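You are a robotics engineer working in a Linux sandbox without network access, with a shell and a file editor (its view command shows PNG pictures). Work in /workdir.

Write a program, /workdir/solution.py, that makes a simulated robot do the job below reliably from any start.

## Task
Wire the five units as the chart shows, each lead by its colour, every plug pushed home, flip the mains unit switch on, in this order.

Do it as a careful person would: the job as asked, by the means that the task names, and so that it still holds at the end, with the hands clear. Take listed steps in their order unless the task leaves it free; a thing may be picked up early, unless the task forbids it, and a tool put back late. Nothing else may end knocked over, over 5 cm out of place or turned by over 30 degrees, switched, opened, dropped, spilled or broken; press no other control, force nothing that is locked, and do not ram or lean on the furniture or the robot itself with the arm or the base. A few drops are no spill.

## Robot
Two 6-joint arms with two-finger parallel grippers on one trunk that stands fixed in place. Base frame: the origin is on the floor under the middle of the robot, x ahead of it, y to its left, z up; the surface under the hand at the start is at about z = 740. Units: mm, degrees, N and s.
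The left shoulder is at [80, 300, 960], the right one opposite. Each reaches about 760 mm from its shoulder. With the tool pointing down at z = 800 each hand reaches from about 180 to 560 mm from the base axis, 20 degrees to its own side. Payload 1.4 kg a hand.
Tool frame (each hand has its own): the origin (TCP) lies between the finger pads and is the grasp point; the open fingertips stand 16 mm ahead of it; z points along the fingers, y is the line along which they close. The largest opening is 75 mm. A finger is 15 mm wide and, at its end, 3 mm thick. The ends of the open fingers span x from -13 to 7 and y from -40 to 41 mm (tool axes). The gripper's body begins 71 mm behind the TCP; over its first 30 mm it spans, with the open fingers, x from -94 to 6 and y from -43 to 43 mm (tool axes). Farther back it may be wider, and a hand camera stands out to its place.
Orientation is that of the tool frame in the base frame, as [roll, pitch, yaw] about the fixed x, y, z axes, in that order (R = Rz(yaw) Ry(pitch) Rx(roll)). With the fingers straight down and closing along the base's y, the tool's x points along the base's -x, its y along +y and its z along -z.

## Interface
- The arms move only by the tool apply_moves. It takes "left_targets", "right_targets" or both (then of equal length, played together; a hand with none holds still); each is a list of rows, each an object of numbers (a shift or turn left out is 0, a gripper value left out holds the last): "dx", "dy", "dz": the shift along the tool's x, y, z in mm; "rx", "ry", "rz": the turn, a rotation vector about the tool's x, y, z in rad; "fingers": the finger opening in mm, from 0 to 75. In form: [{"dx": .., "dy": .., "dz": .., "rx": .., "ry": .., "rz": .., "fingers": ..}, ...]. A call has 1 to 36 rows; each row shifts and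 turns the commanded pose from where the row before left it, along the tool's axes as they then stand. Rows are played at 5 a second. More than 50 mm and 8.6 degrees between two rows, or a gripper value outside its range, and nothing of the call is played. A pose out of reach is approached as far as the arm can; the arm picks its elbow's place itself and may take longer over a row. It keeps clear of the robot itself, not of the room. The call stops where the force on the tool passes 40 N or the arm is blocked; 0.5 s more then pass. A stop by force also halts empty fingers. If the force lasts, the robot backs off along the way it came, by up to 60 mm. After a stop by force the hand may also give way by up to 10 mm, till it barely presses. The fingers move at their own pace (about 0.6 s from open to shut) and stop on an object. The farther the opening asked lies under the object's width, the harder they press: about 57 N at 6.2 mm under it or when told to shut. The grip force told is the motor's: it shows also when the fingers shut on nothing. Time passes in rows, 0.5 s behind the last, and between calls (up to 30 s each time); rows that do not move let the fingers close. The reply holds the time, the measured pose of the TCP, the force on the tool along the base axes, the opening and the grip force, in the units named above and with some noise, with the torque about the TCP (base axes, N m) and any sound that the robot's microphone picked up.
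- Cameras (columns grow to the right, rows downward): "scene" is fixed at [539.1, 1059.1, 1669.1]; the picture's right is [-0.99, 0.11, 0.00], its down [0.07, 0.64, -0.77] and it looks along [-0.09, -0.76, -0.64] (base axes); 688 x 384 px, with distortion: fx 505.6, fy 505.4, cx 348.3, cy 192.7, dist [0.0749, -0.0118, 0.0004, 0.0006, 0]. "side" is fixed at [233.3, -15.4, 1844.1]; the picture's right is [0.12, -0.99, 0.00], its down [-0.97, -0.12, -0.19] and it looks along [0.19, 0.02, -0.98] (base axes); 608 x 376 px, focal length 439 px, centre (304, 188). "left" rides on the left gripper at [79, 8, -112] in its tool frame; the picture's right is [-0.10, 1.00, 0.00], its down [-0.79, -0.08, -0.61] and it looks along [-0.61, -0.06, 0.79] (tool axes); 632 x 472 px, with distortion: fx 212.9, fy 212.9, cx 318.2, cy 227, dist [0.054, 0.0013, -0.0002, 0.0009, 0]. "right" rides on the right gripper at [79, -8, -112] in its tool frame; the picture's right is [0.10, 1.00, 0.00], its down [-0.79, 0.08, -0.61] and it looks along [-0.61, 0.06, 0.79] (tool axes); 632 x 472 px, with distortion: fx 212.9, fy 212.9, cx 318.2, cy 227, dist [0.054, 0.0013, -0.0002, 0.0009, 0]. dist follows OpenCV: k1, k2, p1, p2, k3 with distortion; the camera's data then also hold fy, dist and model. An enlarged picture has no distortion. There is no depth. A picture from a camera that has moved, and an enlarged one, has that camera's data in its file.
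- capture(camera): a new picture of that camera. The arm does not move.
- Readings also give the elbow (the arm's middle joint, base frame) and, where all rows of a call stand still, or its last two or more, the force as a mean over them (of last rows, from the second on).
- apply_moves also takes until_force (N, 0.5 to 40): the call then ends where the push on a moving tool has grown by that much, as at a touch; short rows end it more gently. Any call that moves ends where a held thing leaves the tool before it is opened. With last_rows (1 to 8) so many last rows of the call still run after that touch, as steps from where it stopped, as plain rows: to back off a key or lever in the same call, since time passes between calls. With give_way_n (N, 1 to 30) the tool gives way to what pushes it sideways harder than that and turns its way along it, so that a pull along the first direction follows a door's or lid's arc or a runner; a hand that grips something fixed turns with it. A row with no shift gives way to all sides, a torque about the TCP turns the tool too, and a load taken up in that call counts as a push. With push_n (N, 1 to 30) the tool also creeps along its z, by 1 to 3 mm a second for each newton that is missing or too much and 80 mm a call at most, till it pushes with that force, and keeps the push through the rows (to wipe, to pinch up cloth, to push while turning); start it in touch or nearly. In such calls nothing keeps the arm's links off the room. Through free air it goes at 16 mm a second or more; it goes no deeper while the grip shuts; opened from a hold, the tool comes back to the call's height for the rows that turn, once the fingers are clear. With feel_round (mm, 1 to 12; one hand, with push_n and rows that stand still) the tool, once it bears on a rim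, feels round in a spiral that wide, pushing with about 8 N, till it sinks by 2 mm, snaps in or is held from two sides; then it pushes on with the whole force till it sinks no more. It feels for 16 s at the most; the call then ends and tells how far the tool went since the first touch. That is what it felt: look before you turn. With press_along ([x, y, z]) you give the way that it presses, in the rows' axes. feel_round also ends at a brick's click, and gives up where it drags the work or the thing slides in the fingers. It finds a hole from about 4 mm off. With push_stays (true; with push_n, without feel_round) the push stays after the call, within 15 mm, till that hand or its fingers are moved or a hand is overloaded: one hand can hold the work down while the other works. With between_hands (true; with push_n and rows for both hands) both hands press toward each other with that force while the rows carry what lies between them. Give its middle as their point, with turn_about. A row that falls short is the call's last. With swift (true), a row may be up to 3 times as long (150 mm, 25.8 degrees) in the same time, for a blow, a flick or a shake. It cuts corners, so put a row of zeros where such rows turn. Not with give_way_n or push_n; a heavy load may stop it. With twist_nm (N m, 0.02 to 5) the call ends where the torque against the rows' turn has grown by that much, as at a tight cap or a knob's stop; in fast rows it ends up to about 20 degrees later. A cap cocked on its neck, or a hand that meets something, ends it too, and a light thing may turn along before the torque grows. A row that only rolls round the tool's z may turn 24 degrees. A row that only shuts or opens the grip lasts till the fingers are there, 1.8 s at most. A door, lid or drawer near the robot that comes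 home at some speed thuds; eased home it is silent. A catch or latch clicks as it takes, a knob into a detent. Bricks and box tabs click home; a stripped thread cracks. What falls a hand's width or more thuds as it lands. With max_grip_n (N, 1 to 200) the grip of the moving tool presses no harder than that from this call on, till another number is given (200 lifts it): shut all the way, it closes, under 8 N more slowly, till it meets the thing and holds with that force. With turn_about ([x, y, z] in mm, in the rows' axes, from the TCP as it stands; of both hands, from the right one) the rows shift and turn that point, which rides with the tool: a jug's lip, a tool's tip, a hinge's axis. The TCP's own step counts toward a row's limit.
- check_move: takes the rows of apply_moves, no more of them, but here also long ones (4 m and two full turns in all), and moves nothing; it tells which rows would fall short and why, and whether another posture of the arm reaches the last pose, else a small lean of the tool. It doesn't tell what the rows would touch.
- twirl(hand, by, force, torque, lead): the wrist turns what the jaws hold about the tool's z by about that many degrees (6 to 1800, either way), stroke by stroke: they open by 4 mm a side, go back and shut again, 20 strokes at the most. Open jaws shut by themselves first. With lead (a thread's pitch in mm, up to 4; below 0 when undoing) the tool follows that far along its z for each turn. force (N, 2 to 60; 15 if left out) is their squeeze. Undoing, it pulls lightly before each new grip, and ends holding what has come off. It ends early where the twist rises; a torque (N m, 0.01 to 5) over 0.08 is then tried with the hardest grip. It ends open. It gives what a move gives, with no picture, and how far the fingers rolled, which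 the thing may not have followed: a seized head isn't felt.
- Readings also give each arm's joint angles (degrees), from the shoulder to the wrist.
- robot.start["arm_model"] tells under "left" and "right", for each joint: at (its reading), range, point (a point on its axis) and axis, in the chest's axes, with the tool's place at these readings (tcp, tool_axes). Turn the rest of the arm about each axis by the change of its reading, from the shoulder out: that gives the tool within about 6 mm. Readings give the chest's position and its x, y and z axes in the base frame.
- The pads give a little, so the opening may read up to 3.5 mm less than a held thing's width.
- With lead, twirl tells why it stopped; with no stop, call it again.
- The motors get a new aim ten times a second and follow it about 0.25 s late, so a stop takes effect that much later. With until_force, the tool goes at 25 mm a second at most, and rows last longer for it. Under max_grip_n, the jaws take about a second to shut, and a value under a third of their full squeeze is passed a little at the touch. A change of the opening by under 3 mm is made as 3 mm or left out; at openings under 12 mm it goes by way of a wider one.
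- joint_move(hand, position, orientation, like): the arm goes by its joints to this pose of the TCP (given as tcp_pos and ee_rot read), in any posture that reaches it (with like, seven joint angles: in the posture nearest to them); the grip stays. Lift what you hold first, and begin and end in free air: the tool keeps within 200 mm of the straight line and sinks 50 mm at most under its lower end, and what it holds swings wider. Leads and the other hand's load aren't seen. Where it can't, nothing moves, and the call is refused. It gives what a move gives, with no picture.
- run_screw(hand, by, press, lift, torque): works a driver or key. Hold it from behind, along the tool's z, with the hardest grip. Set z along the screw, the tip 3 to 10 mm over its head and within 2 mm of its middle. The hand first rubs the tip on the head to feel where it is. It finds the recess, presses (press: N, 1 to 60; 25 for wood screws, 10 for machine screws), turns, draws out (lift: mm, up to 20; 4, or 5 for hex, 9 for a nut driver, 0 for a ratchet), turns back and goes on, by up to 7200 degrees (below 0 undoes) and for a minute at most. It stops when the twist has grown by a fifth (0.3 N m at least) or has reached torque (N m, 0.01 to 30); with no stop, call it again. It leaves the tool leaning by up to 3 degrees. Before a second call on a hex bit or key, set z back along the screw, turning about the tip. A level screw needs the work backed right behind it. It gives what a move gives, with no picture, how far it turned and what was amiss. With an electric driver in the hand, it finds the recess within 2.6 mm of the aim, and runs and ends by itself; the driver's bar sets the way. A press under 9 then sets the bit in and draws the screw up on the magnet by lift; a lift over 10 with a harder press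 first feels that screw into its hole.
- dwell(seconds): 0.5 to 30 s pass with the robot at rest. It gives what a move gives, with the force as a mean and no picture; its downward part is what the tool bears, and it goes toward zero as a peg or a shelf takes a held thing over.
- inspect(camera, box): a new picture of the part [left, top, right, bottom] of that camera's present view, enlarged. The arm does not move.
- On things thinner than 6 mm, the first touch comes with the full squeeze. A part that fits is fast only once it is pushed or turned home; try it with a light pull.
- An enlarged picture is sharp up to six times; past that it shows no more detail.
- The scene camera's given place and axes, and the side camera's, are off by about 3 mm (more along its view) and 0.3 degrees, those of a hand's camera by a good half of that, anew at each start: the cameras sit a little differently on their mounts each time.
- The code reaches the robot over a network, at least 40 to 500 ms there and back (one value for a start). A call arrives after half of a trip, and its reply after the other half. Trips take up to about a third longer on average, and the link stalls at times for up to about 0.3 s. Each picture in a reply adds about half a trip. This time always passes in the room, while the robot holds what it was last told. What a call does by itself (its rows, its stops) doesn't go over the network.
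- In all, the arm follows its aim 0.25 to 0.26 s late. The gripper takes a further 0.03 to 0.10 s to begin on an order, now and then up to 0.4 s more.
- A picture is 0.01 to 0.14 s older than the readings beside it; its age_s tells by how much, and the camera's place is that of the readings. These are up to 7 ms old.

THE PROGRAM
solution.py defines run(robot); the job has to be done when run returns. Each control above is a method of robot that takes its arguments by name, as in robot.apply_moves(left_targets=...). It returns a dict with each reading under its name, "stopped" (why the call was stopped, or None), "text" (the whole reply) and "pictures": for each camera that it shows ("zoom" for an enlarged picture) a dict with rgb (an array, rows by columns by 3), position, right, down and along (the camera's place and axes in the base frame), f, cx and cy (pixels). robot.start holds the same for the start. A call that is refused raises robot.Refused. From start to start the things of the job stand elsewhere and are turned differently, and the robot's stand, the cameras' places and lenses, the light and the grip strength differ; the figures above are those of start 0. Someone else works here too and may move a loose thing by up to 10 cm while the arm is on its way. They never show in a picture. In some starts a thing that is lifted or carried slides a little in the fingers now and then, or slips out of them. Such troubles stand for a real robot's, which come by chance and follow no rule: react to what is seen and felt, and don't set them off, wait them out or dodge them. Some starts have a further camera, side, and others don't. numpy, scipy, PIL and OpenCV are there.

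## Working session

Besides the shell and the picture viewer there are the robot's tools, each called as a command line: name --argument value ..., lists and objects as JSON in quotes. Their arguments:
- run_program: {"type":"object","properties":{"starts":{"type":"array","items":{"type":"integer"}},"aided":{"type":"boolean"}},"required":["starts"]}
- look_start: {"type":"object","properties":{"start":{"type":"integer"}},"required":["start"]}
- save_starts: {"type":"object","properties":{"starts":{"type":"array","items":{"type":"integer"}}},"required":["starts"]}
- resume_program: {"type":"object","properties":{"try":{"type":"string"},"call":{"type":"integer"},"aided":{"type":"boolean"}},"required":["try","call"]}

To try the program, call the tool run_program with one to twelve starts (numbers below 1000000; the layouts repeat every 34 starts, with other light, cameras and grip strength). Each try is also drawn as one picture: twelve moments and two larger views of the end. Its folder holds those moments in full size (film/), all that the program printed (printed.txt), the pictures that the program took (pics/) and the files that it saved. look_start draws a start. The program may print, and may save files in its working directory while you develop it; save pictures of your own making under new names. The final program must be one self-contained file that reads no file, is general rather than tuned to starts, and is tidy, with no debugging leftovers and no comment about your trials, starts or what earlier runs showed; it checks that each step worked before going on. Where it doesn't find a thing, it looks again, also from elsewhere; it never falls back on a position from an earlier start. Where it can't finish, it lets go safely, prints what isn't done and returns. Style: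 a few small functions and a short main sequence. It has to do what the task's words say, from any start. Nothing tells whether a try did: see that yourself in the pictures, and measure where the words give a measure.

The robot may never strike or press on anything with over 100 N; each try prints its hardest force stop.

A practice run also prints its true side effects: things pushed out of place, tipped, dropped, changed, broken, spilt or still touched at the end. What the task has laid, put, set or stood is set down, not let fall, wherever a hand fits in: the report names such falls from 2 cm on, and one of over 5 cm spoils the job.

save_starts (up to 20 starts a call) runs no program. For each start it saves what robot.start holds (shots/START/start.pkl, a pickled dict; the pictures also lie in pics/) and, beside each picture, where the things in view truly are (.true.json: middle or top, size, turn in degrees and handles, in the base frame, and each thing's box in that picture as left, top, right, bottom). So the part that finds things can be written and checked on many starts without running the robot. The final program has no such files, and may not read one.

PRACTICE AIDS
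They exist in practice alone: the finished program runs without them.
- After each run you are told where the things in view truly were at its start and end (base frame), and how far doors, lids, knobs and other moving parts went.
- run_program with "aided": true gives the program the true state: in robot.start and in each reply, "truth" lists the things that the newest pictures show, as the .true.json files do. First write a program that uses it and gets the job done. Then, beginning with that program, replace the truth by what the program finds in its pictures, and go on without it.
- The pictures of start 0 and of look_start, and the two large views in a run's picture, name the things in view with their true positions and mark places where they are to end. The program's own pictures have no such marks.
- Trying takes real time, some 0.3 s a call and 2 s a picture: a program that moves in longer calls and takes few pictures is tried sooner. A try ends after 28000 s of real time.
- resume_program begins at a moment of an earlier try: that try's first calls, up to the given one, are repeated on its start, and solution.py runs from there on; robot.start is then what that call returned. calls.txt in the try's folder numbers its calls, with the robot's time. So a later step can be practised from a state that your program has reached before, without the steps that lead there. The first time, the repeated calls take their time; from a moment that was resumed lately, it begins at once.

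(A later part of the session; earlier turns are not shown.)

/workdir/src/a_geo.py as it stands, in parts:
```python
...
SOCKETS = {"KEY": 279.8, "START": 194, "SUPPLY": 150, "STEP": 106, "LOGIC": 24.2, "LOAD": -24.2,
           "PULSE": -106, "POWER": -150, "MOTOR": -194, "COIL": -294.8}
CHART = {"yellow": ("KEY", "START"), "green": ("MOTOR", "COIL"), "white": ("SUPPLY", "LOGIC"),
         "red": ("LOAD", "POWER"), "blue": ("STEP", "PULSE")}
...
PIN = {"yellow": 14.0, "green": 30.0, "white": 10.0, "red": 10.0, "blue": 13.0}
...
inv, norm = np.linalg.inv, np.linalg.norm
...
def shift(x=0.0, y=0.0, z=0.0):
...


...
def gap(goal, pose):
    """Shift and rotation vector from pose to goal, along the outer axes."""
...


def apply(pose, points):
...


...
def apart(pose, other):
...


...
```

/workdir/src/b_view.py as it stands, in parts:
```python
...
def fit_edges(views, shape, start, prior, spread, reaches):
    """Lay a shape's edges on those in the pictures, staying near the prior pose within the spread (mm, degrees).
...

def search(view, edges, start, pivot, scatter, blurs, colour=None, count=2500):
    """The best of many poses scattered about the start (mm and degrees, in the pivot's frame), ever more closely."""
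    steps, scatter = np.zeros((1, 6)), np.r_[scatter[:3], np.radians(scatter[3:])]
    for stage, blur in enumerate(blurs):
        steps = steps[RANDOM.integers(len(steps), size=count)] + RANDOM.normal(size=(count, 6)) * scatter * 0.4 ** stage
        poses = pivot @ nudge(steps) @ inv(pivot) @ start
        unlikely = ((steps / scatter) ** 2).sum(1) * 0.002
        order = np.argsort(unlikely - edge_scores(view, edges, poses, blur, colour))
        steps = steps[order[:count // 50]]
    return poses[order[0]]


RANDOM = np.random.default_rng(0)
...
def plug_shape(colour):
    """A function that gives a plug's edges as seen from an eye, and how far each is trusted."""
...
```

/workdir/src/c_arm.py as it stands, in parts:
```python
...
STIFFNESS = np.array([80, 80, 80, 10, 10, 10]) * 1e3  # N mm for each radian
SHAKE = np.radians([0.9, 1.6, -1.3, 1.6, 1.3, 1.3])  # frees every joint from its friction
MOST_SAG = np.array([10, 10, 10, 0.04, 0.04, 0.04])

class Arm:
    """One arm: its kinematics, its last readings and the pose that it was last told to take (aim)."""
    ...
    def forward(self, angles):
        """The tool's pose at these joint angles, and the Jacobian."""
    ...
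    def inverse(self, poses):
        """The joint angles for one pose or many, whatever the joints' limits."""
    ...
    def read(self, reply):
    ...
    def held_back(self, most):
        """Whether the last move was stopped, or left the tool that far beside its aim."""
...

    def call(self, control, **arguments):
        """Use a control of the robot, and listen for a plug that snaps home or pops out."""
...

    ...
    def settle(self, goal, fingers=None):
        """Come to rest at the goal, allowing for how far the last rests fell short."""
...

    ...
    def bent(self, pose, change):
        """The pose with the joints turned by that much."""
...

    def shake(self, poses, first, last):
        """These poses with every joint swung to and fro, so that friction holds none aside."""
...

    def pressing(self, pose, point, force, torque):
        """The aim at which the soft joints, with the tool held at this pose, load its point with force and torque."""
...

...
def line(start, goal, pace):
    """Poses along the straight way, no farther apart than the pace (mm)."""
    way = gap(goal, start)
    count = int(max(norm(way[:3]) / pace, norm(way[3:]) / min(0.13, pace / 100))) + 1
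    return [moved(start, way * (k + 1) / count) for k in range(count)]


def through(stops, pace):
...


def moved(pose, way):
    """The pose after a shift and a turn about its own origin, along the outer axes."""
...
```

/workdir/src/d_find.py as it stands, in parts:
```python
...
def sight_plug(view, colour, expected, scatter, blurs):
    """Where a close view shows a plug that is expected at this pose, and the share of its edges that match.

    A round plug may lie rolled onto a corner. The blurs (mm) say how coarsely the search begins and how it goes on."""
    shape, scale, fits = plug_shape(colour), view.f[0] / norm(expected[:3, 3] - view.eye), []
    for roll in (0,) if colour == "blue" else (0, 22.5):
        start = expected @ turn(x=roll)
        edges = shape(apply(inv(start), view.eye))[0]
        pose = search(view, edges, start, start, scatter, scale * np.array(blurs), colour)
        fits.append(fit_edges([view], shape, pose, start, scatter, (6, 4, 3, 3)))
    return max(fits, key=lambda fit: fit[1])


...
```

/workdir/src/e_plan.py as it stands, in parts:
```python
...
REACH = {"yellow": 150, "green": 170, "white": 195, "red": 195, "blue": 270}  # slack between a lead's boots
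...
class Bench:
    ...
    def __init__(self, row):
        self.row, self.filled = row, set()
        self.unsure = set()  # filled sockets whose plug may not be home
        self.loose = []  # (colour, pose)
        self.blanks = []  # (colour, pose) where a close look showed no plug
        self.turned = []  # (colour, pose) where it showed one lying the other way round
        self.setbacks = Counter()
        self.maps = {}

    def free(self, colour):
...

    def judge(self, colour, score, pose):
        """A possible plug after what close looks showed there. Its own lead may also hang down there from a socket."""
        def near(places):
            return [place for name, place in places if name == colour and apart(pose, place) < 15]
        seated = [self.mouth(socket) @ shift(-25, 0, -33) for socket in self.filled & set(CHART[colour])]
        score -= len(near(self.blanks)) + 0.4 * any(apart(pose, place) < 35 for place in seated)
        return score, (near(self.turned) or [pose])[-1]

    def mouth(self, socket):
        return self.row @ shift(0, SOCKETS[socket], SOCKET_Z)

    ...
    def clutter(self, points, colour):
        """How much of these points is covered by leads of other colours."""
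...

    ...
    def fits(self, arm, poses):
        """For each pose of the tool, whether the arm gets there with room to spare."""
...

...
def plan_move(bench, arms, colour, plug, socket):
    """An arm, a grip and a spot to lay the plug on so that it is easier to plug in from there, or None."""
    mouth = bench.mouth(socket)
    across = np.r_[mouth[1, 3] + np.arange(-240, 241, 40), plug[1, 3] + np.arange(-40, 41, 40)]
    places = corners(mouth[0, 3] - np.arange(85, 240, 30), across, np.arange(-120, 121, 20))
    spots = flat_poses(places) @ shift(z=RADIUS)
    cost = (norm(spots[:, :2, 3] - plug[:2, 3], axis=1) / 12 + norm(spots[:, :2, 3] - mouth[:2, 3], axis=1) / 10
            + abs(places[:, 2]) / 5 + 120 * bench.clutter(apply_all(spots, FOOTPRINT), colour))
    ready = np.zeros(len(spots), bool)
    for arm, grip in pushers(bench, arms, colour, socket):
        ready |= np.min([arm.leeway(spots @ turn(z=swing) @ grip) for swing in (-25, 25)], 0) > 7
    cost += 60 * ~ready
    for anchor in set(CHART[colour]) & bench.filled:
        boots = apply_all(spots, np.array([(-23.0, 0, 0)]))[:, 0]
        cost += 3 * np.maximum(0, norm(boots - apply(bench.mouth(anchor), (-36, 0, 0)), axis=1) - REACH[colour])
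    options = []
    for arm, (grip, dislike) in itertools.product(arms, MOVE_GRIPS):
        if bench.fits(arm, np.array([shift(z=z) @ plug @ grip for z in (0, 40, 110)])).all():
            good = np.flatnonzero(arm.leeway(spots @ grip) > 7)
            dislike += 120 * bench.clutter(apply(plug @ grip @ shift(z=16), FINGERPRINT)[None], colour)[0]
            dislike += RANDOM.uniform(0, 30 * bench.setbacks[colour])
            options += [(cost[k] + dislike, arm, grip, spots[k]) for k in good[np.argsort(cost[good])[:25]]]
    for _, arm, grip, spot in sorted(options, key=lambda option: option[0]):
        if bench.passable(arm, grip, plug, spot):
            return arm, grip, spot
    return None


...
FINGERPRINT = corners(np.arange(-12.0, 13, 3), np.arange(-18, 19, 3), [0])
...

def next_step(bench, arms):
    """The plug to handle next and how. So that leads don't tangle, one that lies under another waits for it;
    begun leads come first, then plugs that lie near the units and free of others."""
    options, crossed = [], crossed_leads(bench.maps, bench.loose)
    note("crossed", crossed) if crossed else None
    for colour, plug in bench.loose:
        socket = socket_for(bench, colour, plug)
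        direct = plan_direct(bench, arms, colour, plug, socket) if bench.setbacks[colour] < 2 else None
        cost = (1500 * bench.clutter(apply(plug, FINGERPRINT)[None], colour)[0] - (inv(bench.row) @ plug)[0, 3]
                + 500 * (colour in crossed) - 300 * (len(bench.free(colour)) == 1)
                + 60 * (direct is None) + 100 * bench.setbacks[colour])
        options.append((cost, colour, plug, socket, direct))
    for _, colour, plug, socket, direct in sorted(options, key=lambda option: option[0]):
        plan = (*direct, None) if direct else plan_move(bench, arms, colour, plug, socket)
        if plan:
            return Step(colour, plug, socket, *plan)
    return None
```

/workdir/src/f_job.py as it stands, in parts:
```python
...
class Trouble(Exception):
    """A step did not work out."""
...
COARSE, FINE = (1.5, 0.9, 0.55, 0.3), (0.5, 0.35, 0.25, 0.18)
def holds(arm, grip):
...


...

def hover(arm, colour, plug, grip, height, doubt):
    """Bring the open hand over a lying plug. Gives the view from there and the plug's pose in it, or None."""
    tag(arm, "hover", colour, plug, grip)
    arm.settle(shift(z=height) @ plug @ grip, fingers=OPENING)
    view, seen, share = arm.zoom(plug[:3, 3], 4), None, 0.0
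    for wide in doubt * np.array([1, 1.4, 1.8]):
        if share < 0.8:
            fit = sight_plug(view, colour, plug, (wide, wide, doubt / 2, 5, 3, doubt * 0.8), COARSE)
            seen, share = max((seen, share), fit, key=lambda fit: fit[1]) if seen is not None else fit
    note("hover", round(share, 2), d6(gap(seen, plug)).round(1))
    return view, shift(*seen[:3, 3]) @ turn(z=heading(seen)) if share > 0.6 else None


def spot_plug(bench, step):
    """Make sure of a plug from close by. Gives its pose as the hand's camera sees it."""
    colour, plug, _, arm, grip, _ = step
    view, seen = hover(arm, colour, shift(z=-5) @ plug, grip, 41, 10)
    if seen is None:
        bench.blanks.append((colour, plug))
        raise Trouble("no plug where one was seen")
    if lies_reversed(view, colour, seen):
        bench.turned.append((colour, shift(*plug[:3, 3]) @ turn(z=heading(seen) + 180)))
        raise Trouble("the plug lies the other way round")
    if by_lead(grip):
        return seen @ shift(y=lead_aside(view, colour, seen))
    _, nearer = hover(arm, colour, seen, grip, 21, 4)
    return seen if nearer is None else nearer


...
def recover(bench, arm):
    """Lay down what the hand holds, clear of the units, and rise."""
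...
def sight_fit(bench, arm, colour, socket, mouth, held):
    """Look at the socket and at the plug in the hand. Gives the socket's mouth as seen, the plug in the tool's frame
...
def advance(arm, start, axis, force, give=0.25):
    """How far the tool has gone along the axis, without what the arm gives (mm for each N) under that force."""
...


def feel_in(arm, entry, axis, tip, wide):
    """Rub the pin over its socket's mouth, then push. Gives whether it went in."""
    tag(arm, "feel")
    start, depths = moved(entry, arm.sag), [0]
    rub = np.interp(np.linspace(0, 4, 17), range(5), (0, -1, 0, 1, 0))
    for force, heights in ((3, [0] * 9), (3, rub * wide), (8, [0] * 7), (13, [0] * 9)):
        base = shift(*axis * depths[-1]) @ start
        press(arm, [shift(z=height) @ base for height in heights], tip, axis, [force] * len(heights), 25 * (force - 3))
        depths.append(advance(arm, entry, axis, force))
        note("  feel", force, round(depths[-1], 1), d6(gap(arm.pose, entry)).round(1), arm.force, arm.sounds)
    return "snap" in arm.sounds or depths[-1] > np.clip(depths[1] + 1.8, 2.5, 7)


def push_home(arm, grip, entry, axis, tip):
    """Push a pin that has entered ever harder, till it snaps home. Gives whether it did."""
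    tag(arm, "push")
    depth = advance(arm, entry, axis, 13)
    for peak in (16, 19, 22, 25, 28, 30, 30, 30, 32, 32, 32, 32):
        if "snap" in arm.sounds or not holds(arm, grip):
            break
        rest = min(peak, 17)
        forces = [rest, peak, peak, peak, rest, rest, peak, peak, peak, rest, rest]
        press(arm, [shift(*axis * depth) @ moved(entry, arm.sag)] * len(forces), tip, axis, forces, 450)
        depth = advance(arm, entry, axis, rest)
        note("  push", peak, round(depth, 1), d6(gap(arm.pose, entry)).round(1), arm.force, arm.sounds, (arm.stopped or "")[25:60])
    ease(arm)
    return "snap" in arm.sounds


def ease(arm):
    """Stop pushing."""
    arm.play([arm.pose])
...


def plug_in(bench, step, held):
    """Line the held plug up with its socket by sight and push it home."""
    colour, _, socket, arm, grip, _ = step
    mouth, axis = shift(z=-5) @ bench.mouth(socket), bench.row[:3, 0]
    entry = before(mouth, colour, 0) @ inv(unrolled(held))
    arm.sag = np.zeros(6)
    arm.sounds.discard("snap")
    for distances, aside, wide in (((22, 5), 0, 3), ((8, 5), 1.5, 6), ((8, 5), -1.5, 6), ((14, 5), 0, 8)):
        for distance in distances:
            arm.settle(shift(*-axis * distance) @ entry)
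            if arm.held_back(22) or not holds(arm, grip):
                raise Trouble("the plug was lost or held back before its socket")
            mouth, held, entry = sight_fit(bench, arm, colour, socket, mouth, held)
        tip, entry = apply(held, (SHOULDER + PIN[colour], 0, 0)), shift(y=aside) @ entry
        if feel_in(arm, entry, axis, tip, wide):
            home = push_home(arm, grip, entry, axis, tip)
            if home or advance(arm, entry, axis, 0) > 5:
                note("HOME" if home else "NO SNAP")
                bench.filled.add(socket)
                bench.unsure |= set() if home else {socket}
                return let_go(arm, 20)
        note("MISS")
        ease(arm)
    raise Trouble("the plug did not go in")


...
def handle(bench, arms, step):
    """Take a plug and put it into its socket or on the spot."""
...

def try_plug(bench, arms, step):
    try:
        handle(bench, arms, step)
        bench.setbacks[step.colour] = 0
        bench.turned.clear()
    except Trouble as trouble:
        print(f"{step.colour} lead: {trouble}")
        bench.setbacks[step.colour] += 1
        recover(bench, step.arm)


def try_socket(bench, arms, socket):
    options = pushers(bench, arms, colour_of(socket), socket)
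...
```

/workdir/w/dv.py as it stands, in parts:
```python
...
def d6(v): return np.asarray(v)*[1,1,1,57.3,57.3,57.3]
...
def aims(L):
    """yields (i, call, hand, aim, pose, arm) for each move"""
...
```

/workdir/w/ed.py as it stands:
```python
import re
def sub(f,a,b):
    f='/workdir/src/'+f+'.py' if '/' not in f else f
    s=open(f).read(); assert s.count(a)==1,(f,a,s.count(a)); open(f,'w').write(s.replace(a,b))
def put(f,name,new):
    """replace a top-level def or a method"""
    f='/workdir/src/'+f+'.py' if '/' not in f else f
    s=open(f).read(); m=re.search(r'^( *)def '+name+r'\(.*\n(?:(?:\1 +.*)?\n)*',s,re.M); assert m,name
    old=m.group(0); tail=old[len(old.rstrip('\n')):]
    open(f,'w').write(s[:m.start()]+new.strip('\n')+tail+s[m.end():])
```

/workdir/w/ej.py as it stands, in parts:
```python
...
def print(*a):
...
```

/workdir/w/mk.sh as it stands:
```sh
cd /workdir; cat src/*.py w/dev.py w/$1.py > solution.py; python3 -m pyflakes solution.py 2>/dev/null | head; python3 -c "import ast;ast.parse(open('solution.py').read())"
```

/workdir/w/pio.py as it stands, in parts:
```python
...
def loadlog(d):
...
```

```bash
cd /workdir && cp -r src src_v020 && sed -n 1,30p w/pio.py && sed -n '80,84p' runs/020_start26/calls.txt | cut -c1-150 && cat > w/ek.py <<'EOF'
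import sys
def note(*a): print(*a)
def tag(*a): pass
def note_reply(arm,reply): arm.force=np.array(reply[arm.hand+'_ft_force']); arm.reply=reply
def main(robot):
    P=pickle.load(open('/workdir/w/state.pkl','rb'))
    class F: start=P['start']
    arm=Arm(F,P['hand']); arm.robot=robot; arm.read(robot.start); arm.aim=P['aim']; base=P['aim']; p0=arm.pose; axis=np.array([1.,0,0]); tip=np.array(P['tip'])
    J=arm.forward(arm.inverse(p0))[1]
    def aim(f):
        force=axis*(f-17); return arm.bent(base,J.T@np.r_[force,np.cross(p0[:3,:3]@tip,force)]/STIFFNESS)
    def swift(poses):
        rows=[]; out=[]
        for a,b in zip([arm.aim,*poses],poses):
            w=gap(b,a); n=int(max(norm(w[:3])/140,norm(w[3:])/0.42))+1; out+=[moved(a,w*(k+1)/n) for k in range(n)]
        for pose in out:
            step=gap(inv(arm.aim)@pose,np.eye(4)); rows.append(dict(zip(("dx","dy","dz","rx","ry","rz"),step.tolist()))); arm.aim=pose
        t=arm.reply['clock']; arm.read(arm.call('apply_moves',swift=True,**{arm.hand+'_targets':rows})); return len(rows),round(arm.reply['clock']-t,1)
    for peak,n in P['plan']:
        r=swift(arm.shake([aim(f) for f in [17]+([peak]*n+[17,17])*3],.7,.7)+[base])
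        print(peak,n,r,d6(gap(arm.pose,p0)).round(1),arm.force,arm.sounds,arm.stopped)
        if 'snap' in arm.sounds: break
EOF
cat > w/st.py <<'EOF'
from dv import *
run,idx=sys.argv[1],int(sys.argv[2]); L=loadlog(run)
for i,l,arm in aims(L):
    if l['tag'][:1]==('fit',): pass
    if i==idx: break
t=[l['tag'] for l in L[:idx] if l['tag'][:1]==('fit',)][-1]
pickle.dump(dict(start=L[0]['reply'],hand=arm.hand,aim=arm.aim,tip=apply(t[4],(13+PIN[t[1]],0,0)),plan=eval(sys.argv[3])),open('w/state.pkl','wb'))
print(arm.hand,t[1:3],arm.pose[:3,3],arm.aim[:3,3])
EOF
python3 w/st.py 020_start26 82 "[(25,1),(28,1),(28,2),(31,1),(31,2),(34,1),(34,2),(37,1),(37,2)]"; sh w/mk.sh ek
```

```text
import json,cv2,numpy as np,pickle,glob
def loadpic(f):
    d=json.load(open(f[:-4]+'.json')); d={k:(np.array(v) if isinstance(v,list) else v) for k,v in d.items()}
    d['rgb']=cv2.imread(f)[...,::-1].copy(); return d
def loadlog(d):
    L=pickle.load(open((glob.glob(f'/workdir/runs/{d}/log.pkl') or glob.glob(f'/workdir/runs/{d}*/log.pkl'))[0],'rb'))
    for l in L:
        for p in l['reply']['pictures'].values(): p['rgb']=cv2.imdecode(p['rgb'],1)
    return L
def ray(p,u,v):
    d=p['along']+p['right']*(u-p['cx'])/p['f']+p['down']*(v-p['cy'])/p['f']; return d
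def hit(p,u,v,ax,val):
    d=ray(p,u,v); return p['position']+d*(val-p['position'][ax])/d[ax]
80 151.5 s apply_moves
81 155.3 s apply_moves
82 158.8 s apply_moves
83 161.2 s apply_moves
84 163.7 s apply_moves
left ('yellow', 'KEY') [504.1 319.2 789.4] [596.38 318.96 899.33]
```

resume_program --try "020_start26" --call 82 --aided true

```text
start 26: the program ran to its end; ended at 178 s after 7 calls; force stops 0; side effects: yellow lead a is still touched; picture: runs/021_start26/film.png
truly, at the start (base frame, mm): yellow lead middle [458.0, 209.0, 744.0]; yellow plug middle [448.0, 322.0, 747.0], turned 5.0 degrees; yellow plug middle [469.0, 96.0, 747.0], turned -175.0 degrees; green lead middle [482.0, -225.0, 744.0]; green plug middle [481.0, -95.0, 747.0], turned 0.0 degrees; green plug middle [483.0, -356.0, 747.0], turned 179.0 degrees; white lead middle [379.0, 167.0, 743.0]; white plug middle [332.0, 293.0, 747.0], turned 21.0 degrees; white plug middle [427.0, 41.0, 747.0], turned -159.0 degrees; red lead middle [476.0, -138.0, 744.0]; red plug middle [470.0, -4.0, 747.0], turned 3.0 degrees; red plug middle [480.0, -272.0, 747.0], turned -180.0 degrees; blue lead middle [294.0, 2.0, 743.0]; blue plug middle [272.0, 178.0, 747.0], turned 7.0 degrees; blue plug middle [315.0, -175.0, 747.0], turned -173.0 degrees; mains unit switch middle [573.0, 49.0, 828.0], slid to 0.0 (shut 0.0, open 18.0)
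truly, at the end (base frame, mm): yellow lead middle [455.0, 266.0, 773.0]; yellow plug middle [515.0, 320.0, 780.0], turned -90.0 degrees; yellow plug middle [517.0, 234.0, 780.0], turned -90.0 degrees; green lead middle [482.0, -225.0, 744.0]; green plug middle [481.0, -95.0, 747.0], turned 0.0 degrees; green plug middle [483.0, -356.0, 747.0], turned 179.0 degrees; white lead middle [379.0, 167.0, 743.0]; white plug middle [332.0, 293.0, 747.0], turned 21.0 degrees; white plug middle [427.0, 41.0, 747.0], turned -159.0 degrees; red lead middle [476.0, -138.0, 744.0]; red plug middle [470.0, -4.0, 747.0], turned 3.0 degrees; red plug middle [480.0, -272.0, 747.0], turned -180.0 degrees; blue lead middle [294.0, 2.0, 743.0]; blue plug middle [272.0, 178.0, 747.0], turned 7.0 degrees; blue plug middle [315.0, -175.0, 747.0], turned -173.0 degrees; mains unit switch middle [573.0, 49.0, 828.0], slid to 0.0 (shut 0.0, open 18.0)
truly, parts that move: mains unit switch slides from 0 (shut) to 18 (open) mm: 0 at the start, 0 to 0 on the way, 0 at the end
25 1 (11, 3.0) [ 0.1 -0.1  0.   0.3 -0.   0.1] [-16.3   0.7  -0.3] set() None
28 1 (11, 3.0) [ 0.6 -0.4  0.   0.5 -0.2 -0. ] [-16.    0.5   0.2] set() None
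28 2 (14, 3.5) [ 1.3 -0.3  0.4  0.4 -0.2  0.2] [-13.8   0.7   1.4] set() None
31 1 (15, 3.8) [ 1.4 -0.1  0.1 -0.  -0.5 -0.1] [-15.6   1.1   0.2] set() None
31 2 (17, 1.8) [-2.8  0.3 -2.   0.3  1.2  0.4] [ 2.1 -0.9 -3.4] set() stopped in row 5 (left hand): the arm was blocked; the commanded pose is now the measured one
34 1 (18, 1.8) [-2.5  0.5 -1.9 -0.1  0.4  0.2] [ 0.5 -0.8 -2.7] set() stopped in row 6 (left hand): the arm was blocked; the commanded pose is now the measured one
34 2 (21, 2.0) [-2.1  0.6 -1.5  0.3 -1.   0.6] [-3.1 -1.2 -3.6] {'snap'} stopped in row 6 (left hand): the arm was blocked; the commanded pose is now the measured one
real 17
```

```bash
cd /workdir && cat > w/p1.py <<'EOF'
from ed import *
# 1 end-on fits
sub('a_geo','''def search(view, edges''','''def slant(view, poses):
    """The sine of the angle between the line of sight and each pose's x."""
    sight = view.eye - poses[..., :3, 3]
    return norm(np.cross(sight, poses[..., :3, 0]), axis=-1) / norm(sight, axis=-1)


def search(view, edges''')
sub('a_geo','''        order = np.argsort(unlikely''','''        if colour:  # seen end on, a plug's whole outline would fit that of its rear face
            unlikely += slant(view, poses) < 0.7 * slant(view, start)
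        order = np.argsort(unlikely''')
sub('d_find','''    return max(fits, key=lambda fit: fit[1])''','''    fits = [fit for fit in fits if slant(view, fit[0]) > 0.6 * slant(view, expected)]
    return max(fits, key=lambda fit: fit[1], default=(expected, 0.0))''')
# 2 feel
put('f_job','feel_in','''
def feel_in(arm, entry, axis, tip, wide):
    """Rub the pin over its socket's mouth, then push. Gives whether it went in."""
    def push(start, depth, force, heights):
        bases = [shift(*axis * depth) @ shift(z=height) @ start for height in heights]
        press(arm, bases, tip, axis, [force] * len(bases), 25 * (force - 3))
        note("  feel", force, round(advance(arm, entry, axis, force), 1), d6(gap(arm.pose, entry)).round(1), arm.force, arm.sounds)
        return advance(arm, entry, axis, force)

    tag(arm, "feel")
    touch = push(moved(entry, arm.sag), 0, 3, [0] * 9)
    off = (arm.pose - entry)[:3, 3] - (0, 0, 1.5)
    start = shift(*np.clip(axis * (off @ axis) - off, -6, 6) * 0.7) @ moved(entry, arm.sag)
    depth = push(start, touch, 3, np.interp(np.linspace(0, 4, 17), range(5), (0, -wide, 0, wide, 0)))
    depth = push(start, depth, 8, [0] * 7)
    if depth > min(touch + 0.7, 7):
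        depth = push(start, depth, 13, [0] * 9)
    return "snap" in arm.sounds or depth > np.clip(touch + 1.8, 2.5, 7)
''')
# swift pulses
put('c_arm','play','''
    def play(self, poses, fingers=None, swift=False):
        """Go through these poses, five a second, with more between those that lie far apart."""
        poses = through([self.aim, *poses], 135 if swift else 45)
        for first in range(0, len(poses), 36):
            rows = []
            for pose in poses[first:first + 36]:
                step = gap(inv(self.aim) @ pose, np.eye(4))
                rows.append(dict(zip(("dx", "dy", "dz", "rx", "ry", "rz"), step.tolist())))
                self.aim = pose
            if fingers is not None:
                rows[0]["fingers"] = fingers
            self.read(self.call("apply_moves", swift=swift, **{self.hand + "_targets": rows}))
            if self.stopped:
                return
''')
sub('c_arm','min(0.13, pace / 100)','min(pace / 100, max(pace, 45) / 345)')
sub('c_arm','MOST_SAG = np.array([10, 10, 10,','MOST_SAG = np.array([10, 20, 10,')
put('f_job','press','''
def press(arm, bases, point, axis, forces, rock=0, swift=False):
    """Push on a point of the tool with these forces in turn, rocking it by that torque (N mm) so that it can't jam."""
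    torques = RANDOM.uniform(-1, 1, (len(bases), 3)) * (0.5, 1, 1) * rock
    torques[-1] = 0
    poses = [arm.pressing(base, point, axis * force, torque) for base, force, torque in zip(bases, forces, torques)]
    arm.play(arm.shake(poses[:-1], 0.9, 0.7) + poses[-1:], swift=swift)
''')
put('f_job','push_home','''
def push_home(arm, grip, entry, axis, tip):
    """Push a pin that has entered ever harder, till it snaps home. Gives whether it did.

    The hard pushes are short, since the arm gives up where it is held far off its aim for long."""
    tag(arm, "push")
    depth = advance(arm, entry, axis, 13)
    for peak in (16, 19, 22, 25, 28, 28, 31, 31, 34, 34, 34, 36):
        if "snap" in arm.sounds or depth < -1 or not holds(arm, grip):
            break
        rest = min(peak, 17)
        forces = [rest] + [peak, peak, rest, rest] * 3
        press(arm, [shift(*axis * depth) @ moved(entry, arm.sag)] * len(forces), tip, axis, forces, 450, peak > 22)
        depth = advance(arm, entry, axis, rest)
        note("  push", peak, round(depth, 1), d6(gap(arm.pose, entry)).round(1), arm.force, arm.sounds, (arm.stopped or "")[25:60])
    ease(arm)
    return "snap" in arm.sounds
''')
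# 3 extra rounds
sub('f_job','''    for distances, aside, wide in (((22, 5), 0, 3), ((8, 5), 1.5, 6), ((8, 5), -1.5, 6), ((14, 5), 0, 8)):
        for distance in distances:
            arm.settle(shift(*-axis * distance) @ entry)
            if arm.held_back(22) or not holds(arm, grip):
                raise Trouble("the plug was lost or held back before its socket")
            mouth, held, entry = sight_fit(bench, arm, colour, socket, mouth, held)
''','''    for first, aside, wide in ((22, 0, 3), (8, 1.5, 6), (8, -1.5, 6), (14, 0, 8)):
        for distance in (first, 5, 5, 5):
            arm.settle(shift(*-axis * distance) @ entry)
            if arm.held_back(28) or not holds(arm, grip):
                raise Trouble("the plug was lost or held back before its socket")
            mouth, held, entry = sight_fit(bench, arm, colour, socket, mouth, held)
            if distance != first and abs((arm.pose - entry)[1, 3]) < 3.5:
                break
''')
# 4 judge
put('e_plan','judge','''
    def judge(self, colour, score, pose):
        """A possible plug after what close looks showed there, and where the other end of its lead is seated."""
        def near(places):
            return [place for name, place in places if name == colour and apart(pose, place) < 15]
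        for socket in self.filled & set(CHART[colour]):
            way = apart(pose, self.mouth(socket) @ shift(-25, 0, -33))
            score -= 0.4 * (way < 35) + (way > REACH[colour] + 100)  # its own lead hanging down, or too far for it
        return score - 0.25 * len(near(self.blanks)), (near(self.turned) or [pose])[-1]
''')
sub('e_plan','''        self.setbacks = Counter()
''','''        self.setbacks = Counter()  # failed tries in a row, for each lead and socket
        self.moves = Counter()  # how often a lead's plugs were laid elsewhere since one last went in
''')
sub('e_plan','30 * bench.setbacks[colour])','30 * (bench.setbacks[colour] + max(0, bench.moves[colour] - 1)))')
sub('e_plan','''def next_step(bench, arms):''','''def buries(bench, colour):
    """How many loose plugs of other leads lie where this lead is going to hang."""
    right, left = sorted(SOCKETS[socket] for socket in CHART[colour])
    places = [(inv(bench.row) @ pose)[:2, 3] for name, pose in bench.loose if name != colour]
    return sum(x > -160 and right - 15 < y < left + 15 for x, y in places)


def next_step(bench, arms):''')
sub('e_plan','''        cost = (1500 * bench.clutter(apply(plug, FINGERPRINT)[None], colour)[0] - (inv(bench.row) @ plug)[0, 3]
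                + 500 * (colour in crossed) - 300 * (len(bench.free(colour)) == 1)
                + 60 * (direct is None) + 100 * bench.setbacks[colour])''','''        cost = (1500 * bench.clutter(apply(plug, FINGERPRINT)[None], colour)[0] - (inv(bench.row) @ plug)[0, 3]
                + 500 * (colour in crossed) + (-300 if len(bench.free(colour)) == 1 else 70 * buries(bench, colour))
                + 60 * (direct is None) + 100 * max(0, bench.setbacks[colour] - 1) + 20 * bench.moves[colour])''')
put('f_job','try_plug','''
def try_plug(bench, arms, step):
    try:
        handle(bench, arms, step)
        bench.setbacks[step.colour] = 0
        bench.moves[step.colour] = 0 if step.spot is None else bench.moves[step.colour] + 1
        bench.turned.clear()
    except Trouble as trouble:
        print(f"{step.colour} lead: {trouble}")
        bench.setbacks[step.colour] += 1
        recover(bench, step.arm)
''')
# hover threshold
sub('f_job','def hover(arm, colour, plug, grip, height, doubt):','def hover(arm, colour, plug, grip, height, doubt, least=0.6):')
sub('f_job','if share > 0.6 else None','if share > least else None')
sub('f_job','grip, 41, 10)','grip, 41, 10, 0.48 if bench.setbacks[colour] else 0.6)')
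EOF
cd w && python3 p1.py && cd .. && sh w/mk.sh ej && python3 - <<'EOF'
import sys; sys.path.insert(0,'w')
from dv import *
# lead lengths from the true starts
import json,collections
D=collections.defaultdict(list)
for f in glob.glob('shots/*/pics/*scene.true.json'):
    T=json.load(open(f)); T=T if isinstance(T,list) else T.get('things',T)
    for c in CHART:
        P=[t['centre'] for t in T if t['name']==c+' plug']
        if len(P)==2: D[c].append(norm(np.subtract(*P)))
for c in D: print(c,REACH[c],np.percentile(D[c],[0,50,100]))
EOF
```

```text
Traceback (most recent call last):
  File "/workdir/w/p1.py", line 3, in <module>
    sub('a_geo','''def search(view, edges''','''def slant(view, poses):
    ~~~^^^^^^^^^^^^^^^^^^^^^^^^^^^^^^^^^^^^^^^^^^^^^^^^^^^^^^^^^^^^^^^^
  File "/workdir/w/ed.py", line 4, in sub
    s=open(f).read(); assert s.count(a)==1,(f,a,s.count(a)); open(f,'w').write(s.replace(a,b))
                             ^^^^^^^^^^^^^
AssertionError: ('/workdir/src/a_geo.py', 'def search(view, edges', 0)
```

```bash
cd /workdir && diff -rq src src_v020; grep -n "def search" src/*.py; ls -la w/p1.py; grep -c "" w/p1.py; tail -4 w/p1.py
```

```text
src/b_view.py:134:def search(view, edges, start, pivot, scatter, blurs, colour=None, count=2500):
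-rw-r--r-- 1 agent agent 8022 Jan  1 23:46 w/p1.py
140
# hover threshold
sub('f_job','def hover(arm, colour, plug, grip, height, doubt):','def hover(arm, colour, plug, grip, height, doubt, least=0.6):')
sub('f_job','if share > 0.6 else None','if share > least else None')
sub('f_job','grip, 41, 10)','grip, 41, 10, 0.48 if bench.setbacks[colour] else 0.6)')
```

```bash
cd /workdir && sed -i "s/sub('a_geo'/sub('b_view'/" w/p1.py && (cd w && python3 p1.py) && sh w/mk.sh ej && diff -rq src src_v020; python3 - <<'EOF'
import sys; sys.path.insert(0,'w')
from dv import *
import json,collections
D=collections.defaultdict(list)
for f in glob.glob('shots/*/pics/*scene.true.json'):
    T=json.load(open(f)); T=T if isinstance(T,list) else T.get('things',T)
    for c in CHART:
        P=[t.get('centre',t.get('middle')) for t in T if t['name']==c+' plug']
        if len(P)==2: D[c].append(norm(np.subtract(*P)))
for c in D: print(c,REACH[c],np.percentile(D[c],[0,50,100]))
EOF
```

```text
Files src/b_view.py and src_v020/b_view.py differ
Files src/c_arm.py and src_v020/c_arm.py differ
Files src/d_find.py and src_v020/d_find.py differ
Files src/e_plan.py and src_v020/e_plan.py differ
Files src/f_job.py and src_v020/f_job.py differ
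yellow 150 [226.27 227.12 229.11]
green 170 [260.16 261.85 264.05]
white 195 [268.26 269.23 270.22]
red 195 [266.99 269.29 271.54]
blue 270 [349.97 356.28 357.11]
```

```bash
cd /workdir && sed -i 's/REACH\[colour\] + 100)/REACH[colour] + 110)/' src/e_plan.py && sh w/mk.sh ej && cat > w/chk1.py <<'EOF'
from dv import *
for run,idx in (('020_start17',118),('019_start8',263),('020_start17',526),('020_start19',296)):
    L=loadlog(run); whole,near=min(fits(L),key=lambda f:abs(f[1].i-idx)); _,colour,socket,mouth,held=whole.tag; e=near.tool@held
    p,ps=fit_edges([near],plug_shape(colour),e,e,(0.7,.5,.5,3,1,.5),(5,3,3))
    s,ss=sight_plug(near,colour,e,(3,1,2,5,5,1),FINE)
    print(run,idx,round(ps,2),round(ss,2),d6(gap(inv(e)@s,np.eye(4))).round(1))
EOF
python3 w/chk1.py
```

```text
020_start17 118 0.67 0.75 [ 0.1  0.2  0.8  1.  -4.2  0.8]
019_start8 263 0.7 0.88 [ 0.8  0.9  0.2 -0.2 -0.3  0.1]
020_start17 526 0.59 0.76 [-0.1  0.4  0.5  0.1 -4.3  1.2]
020_start19 296 0.5 0.83 [ 0.6 -1.6 -0.4 -0.4 -0.   0.2]
```

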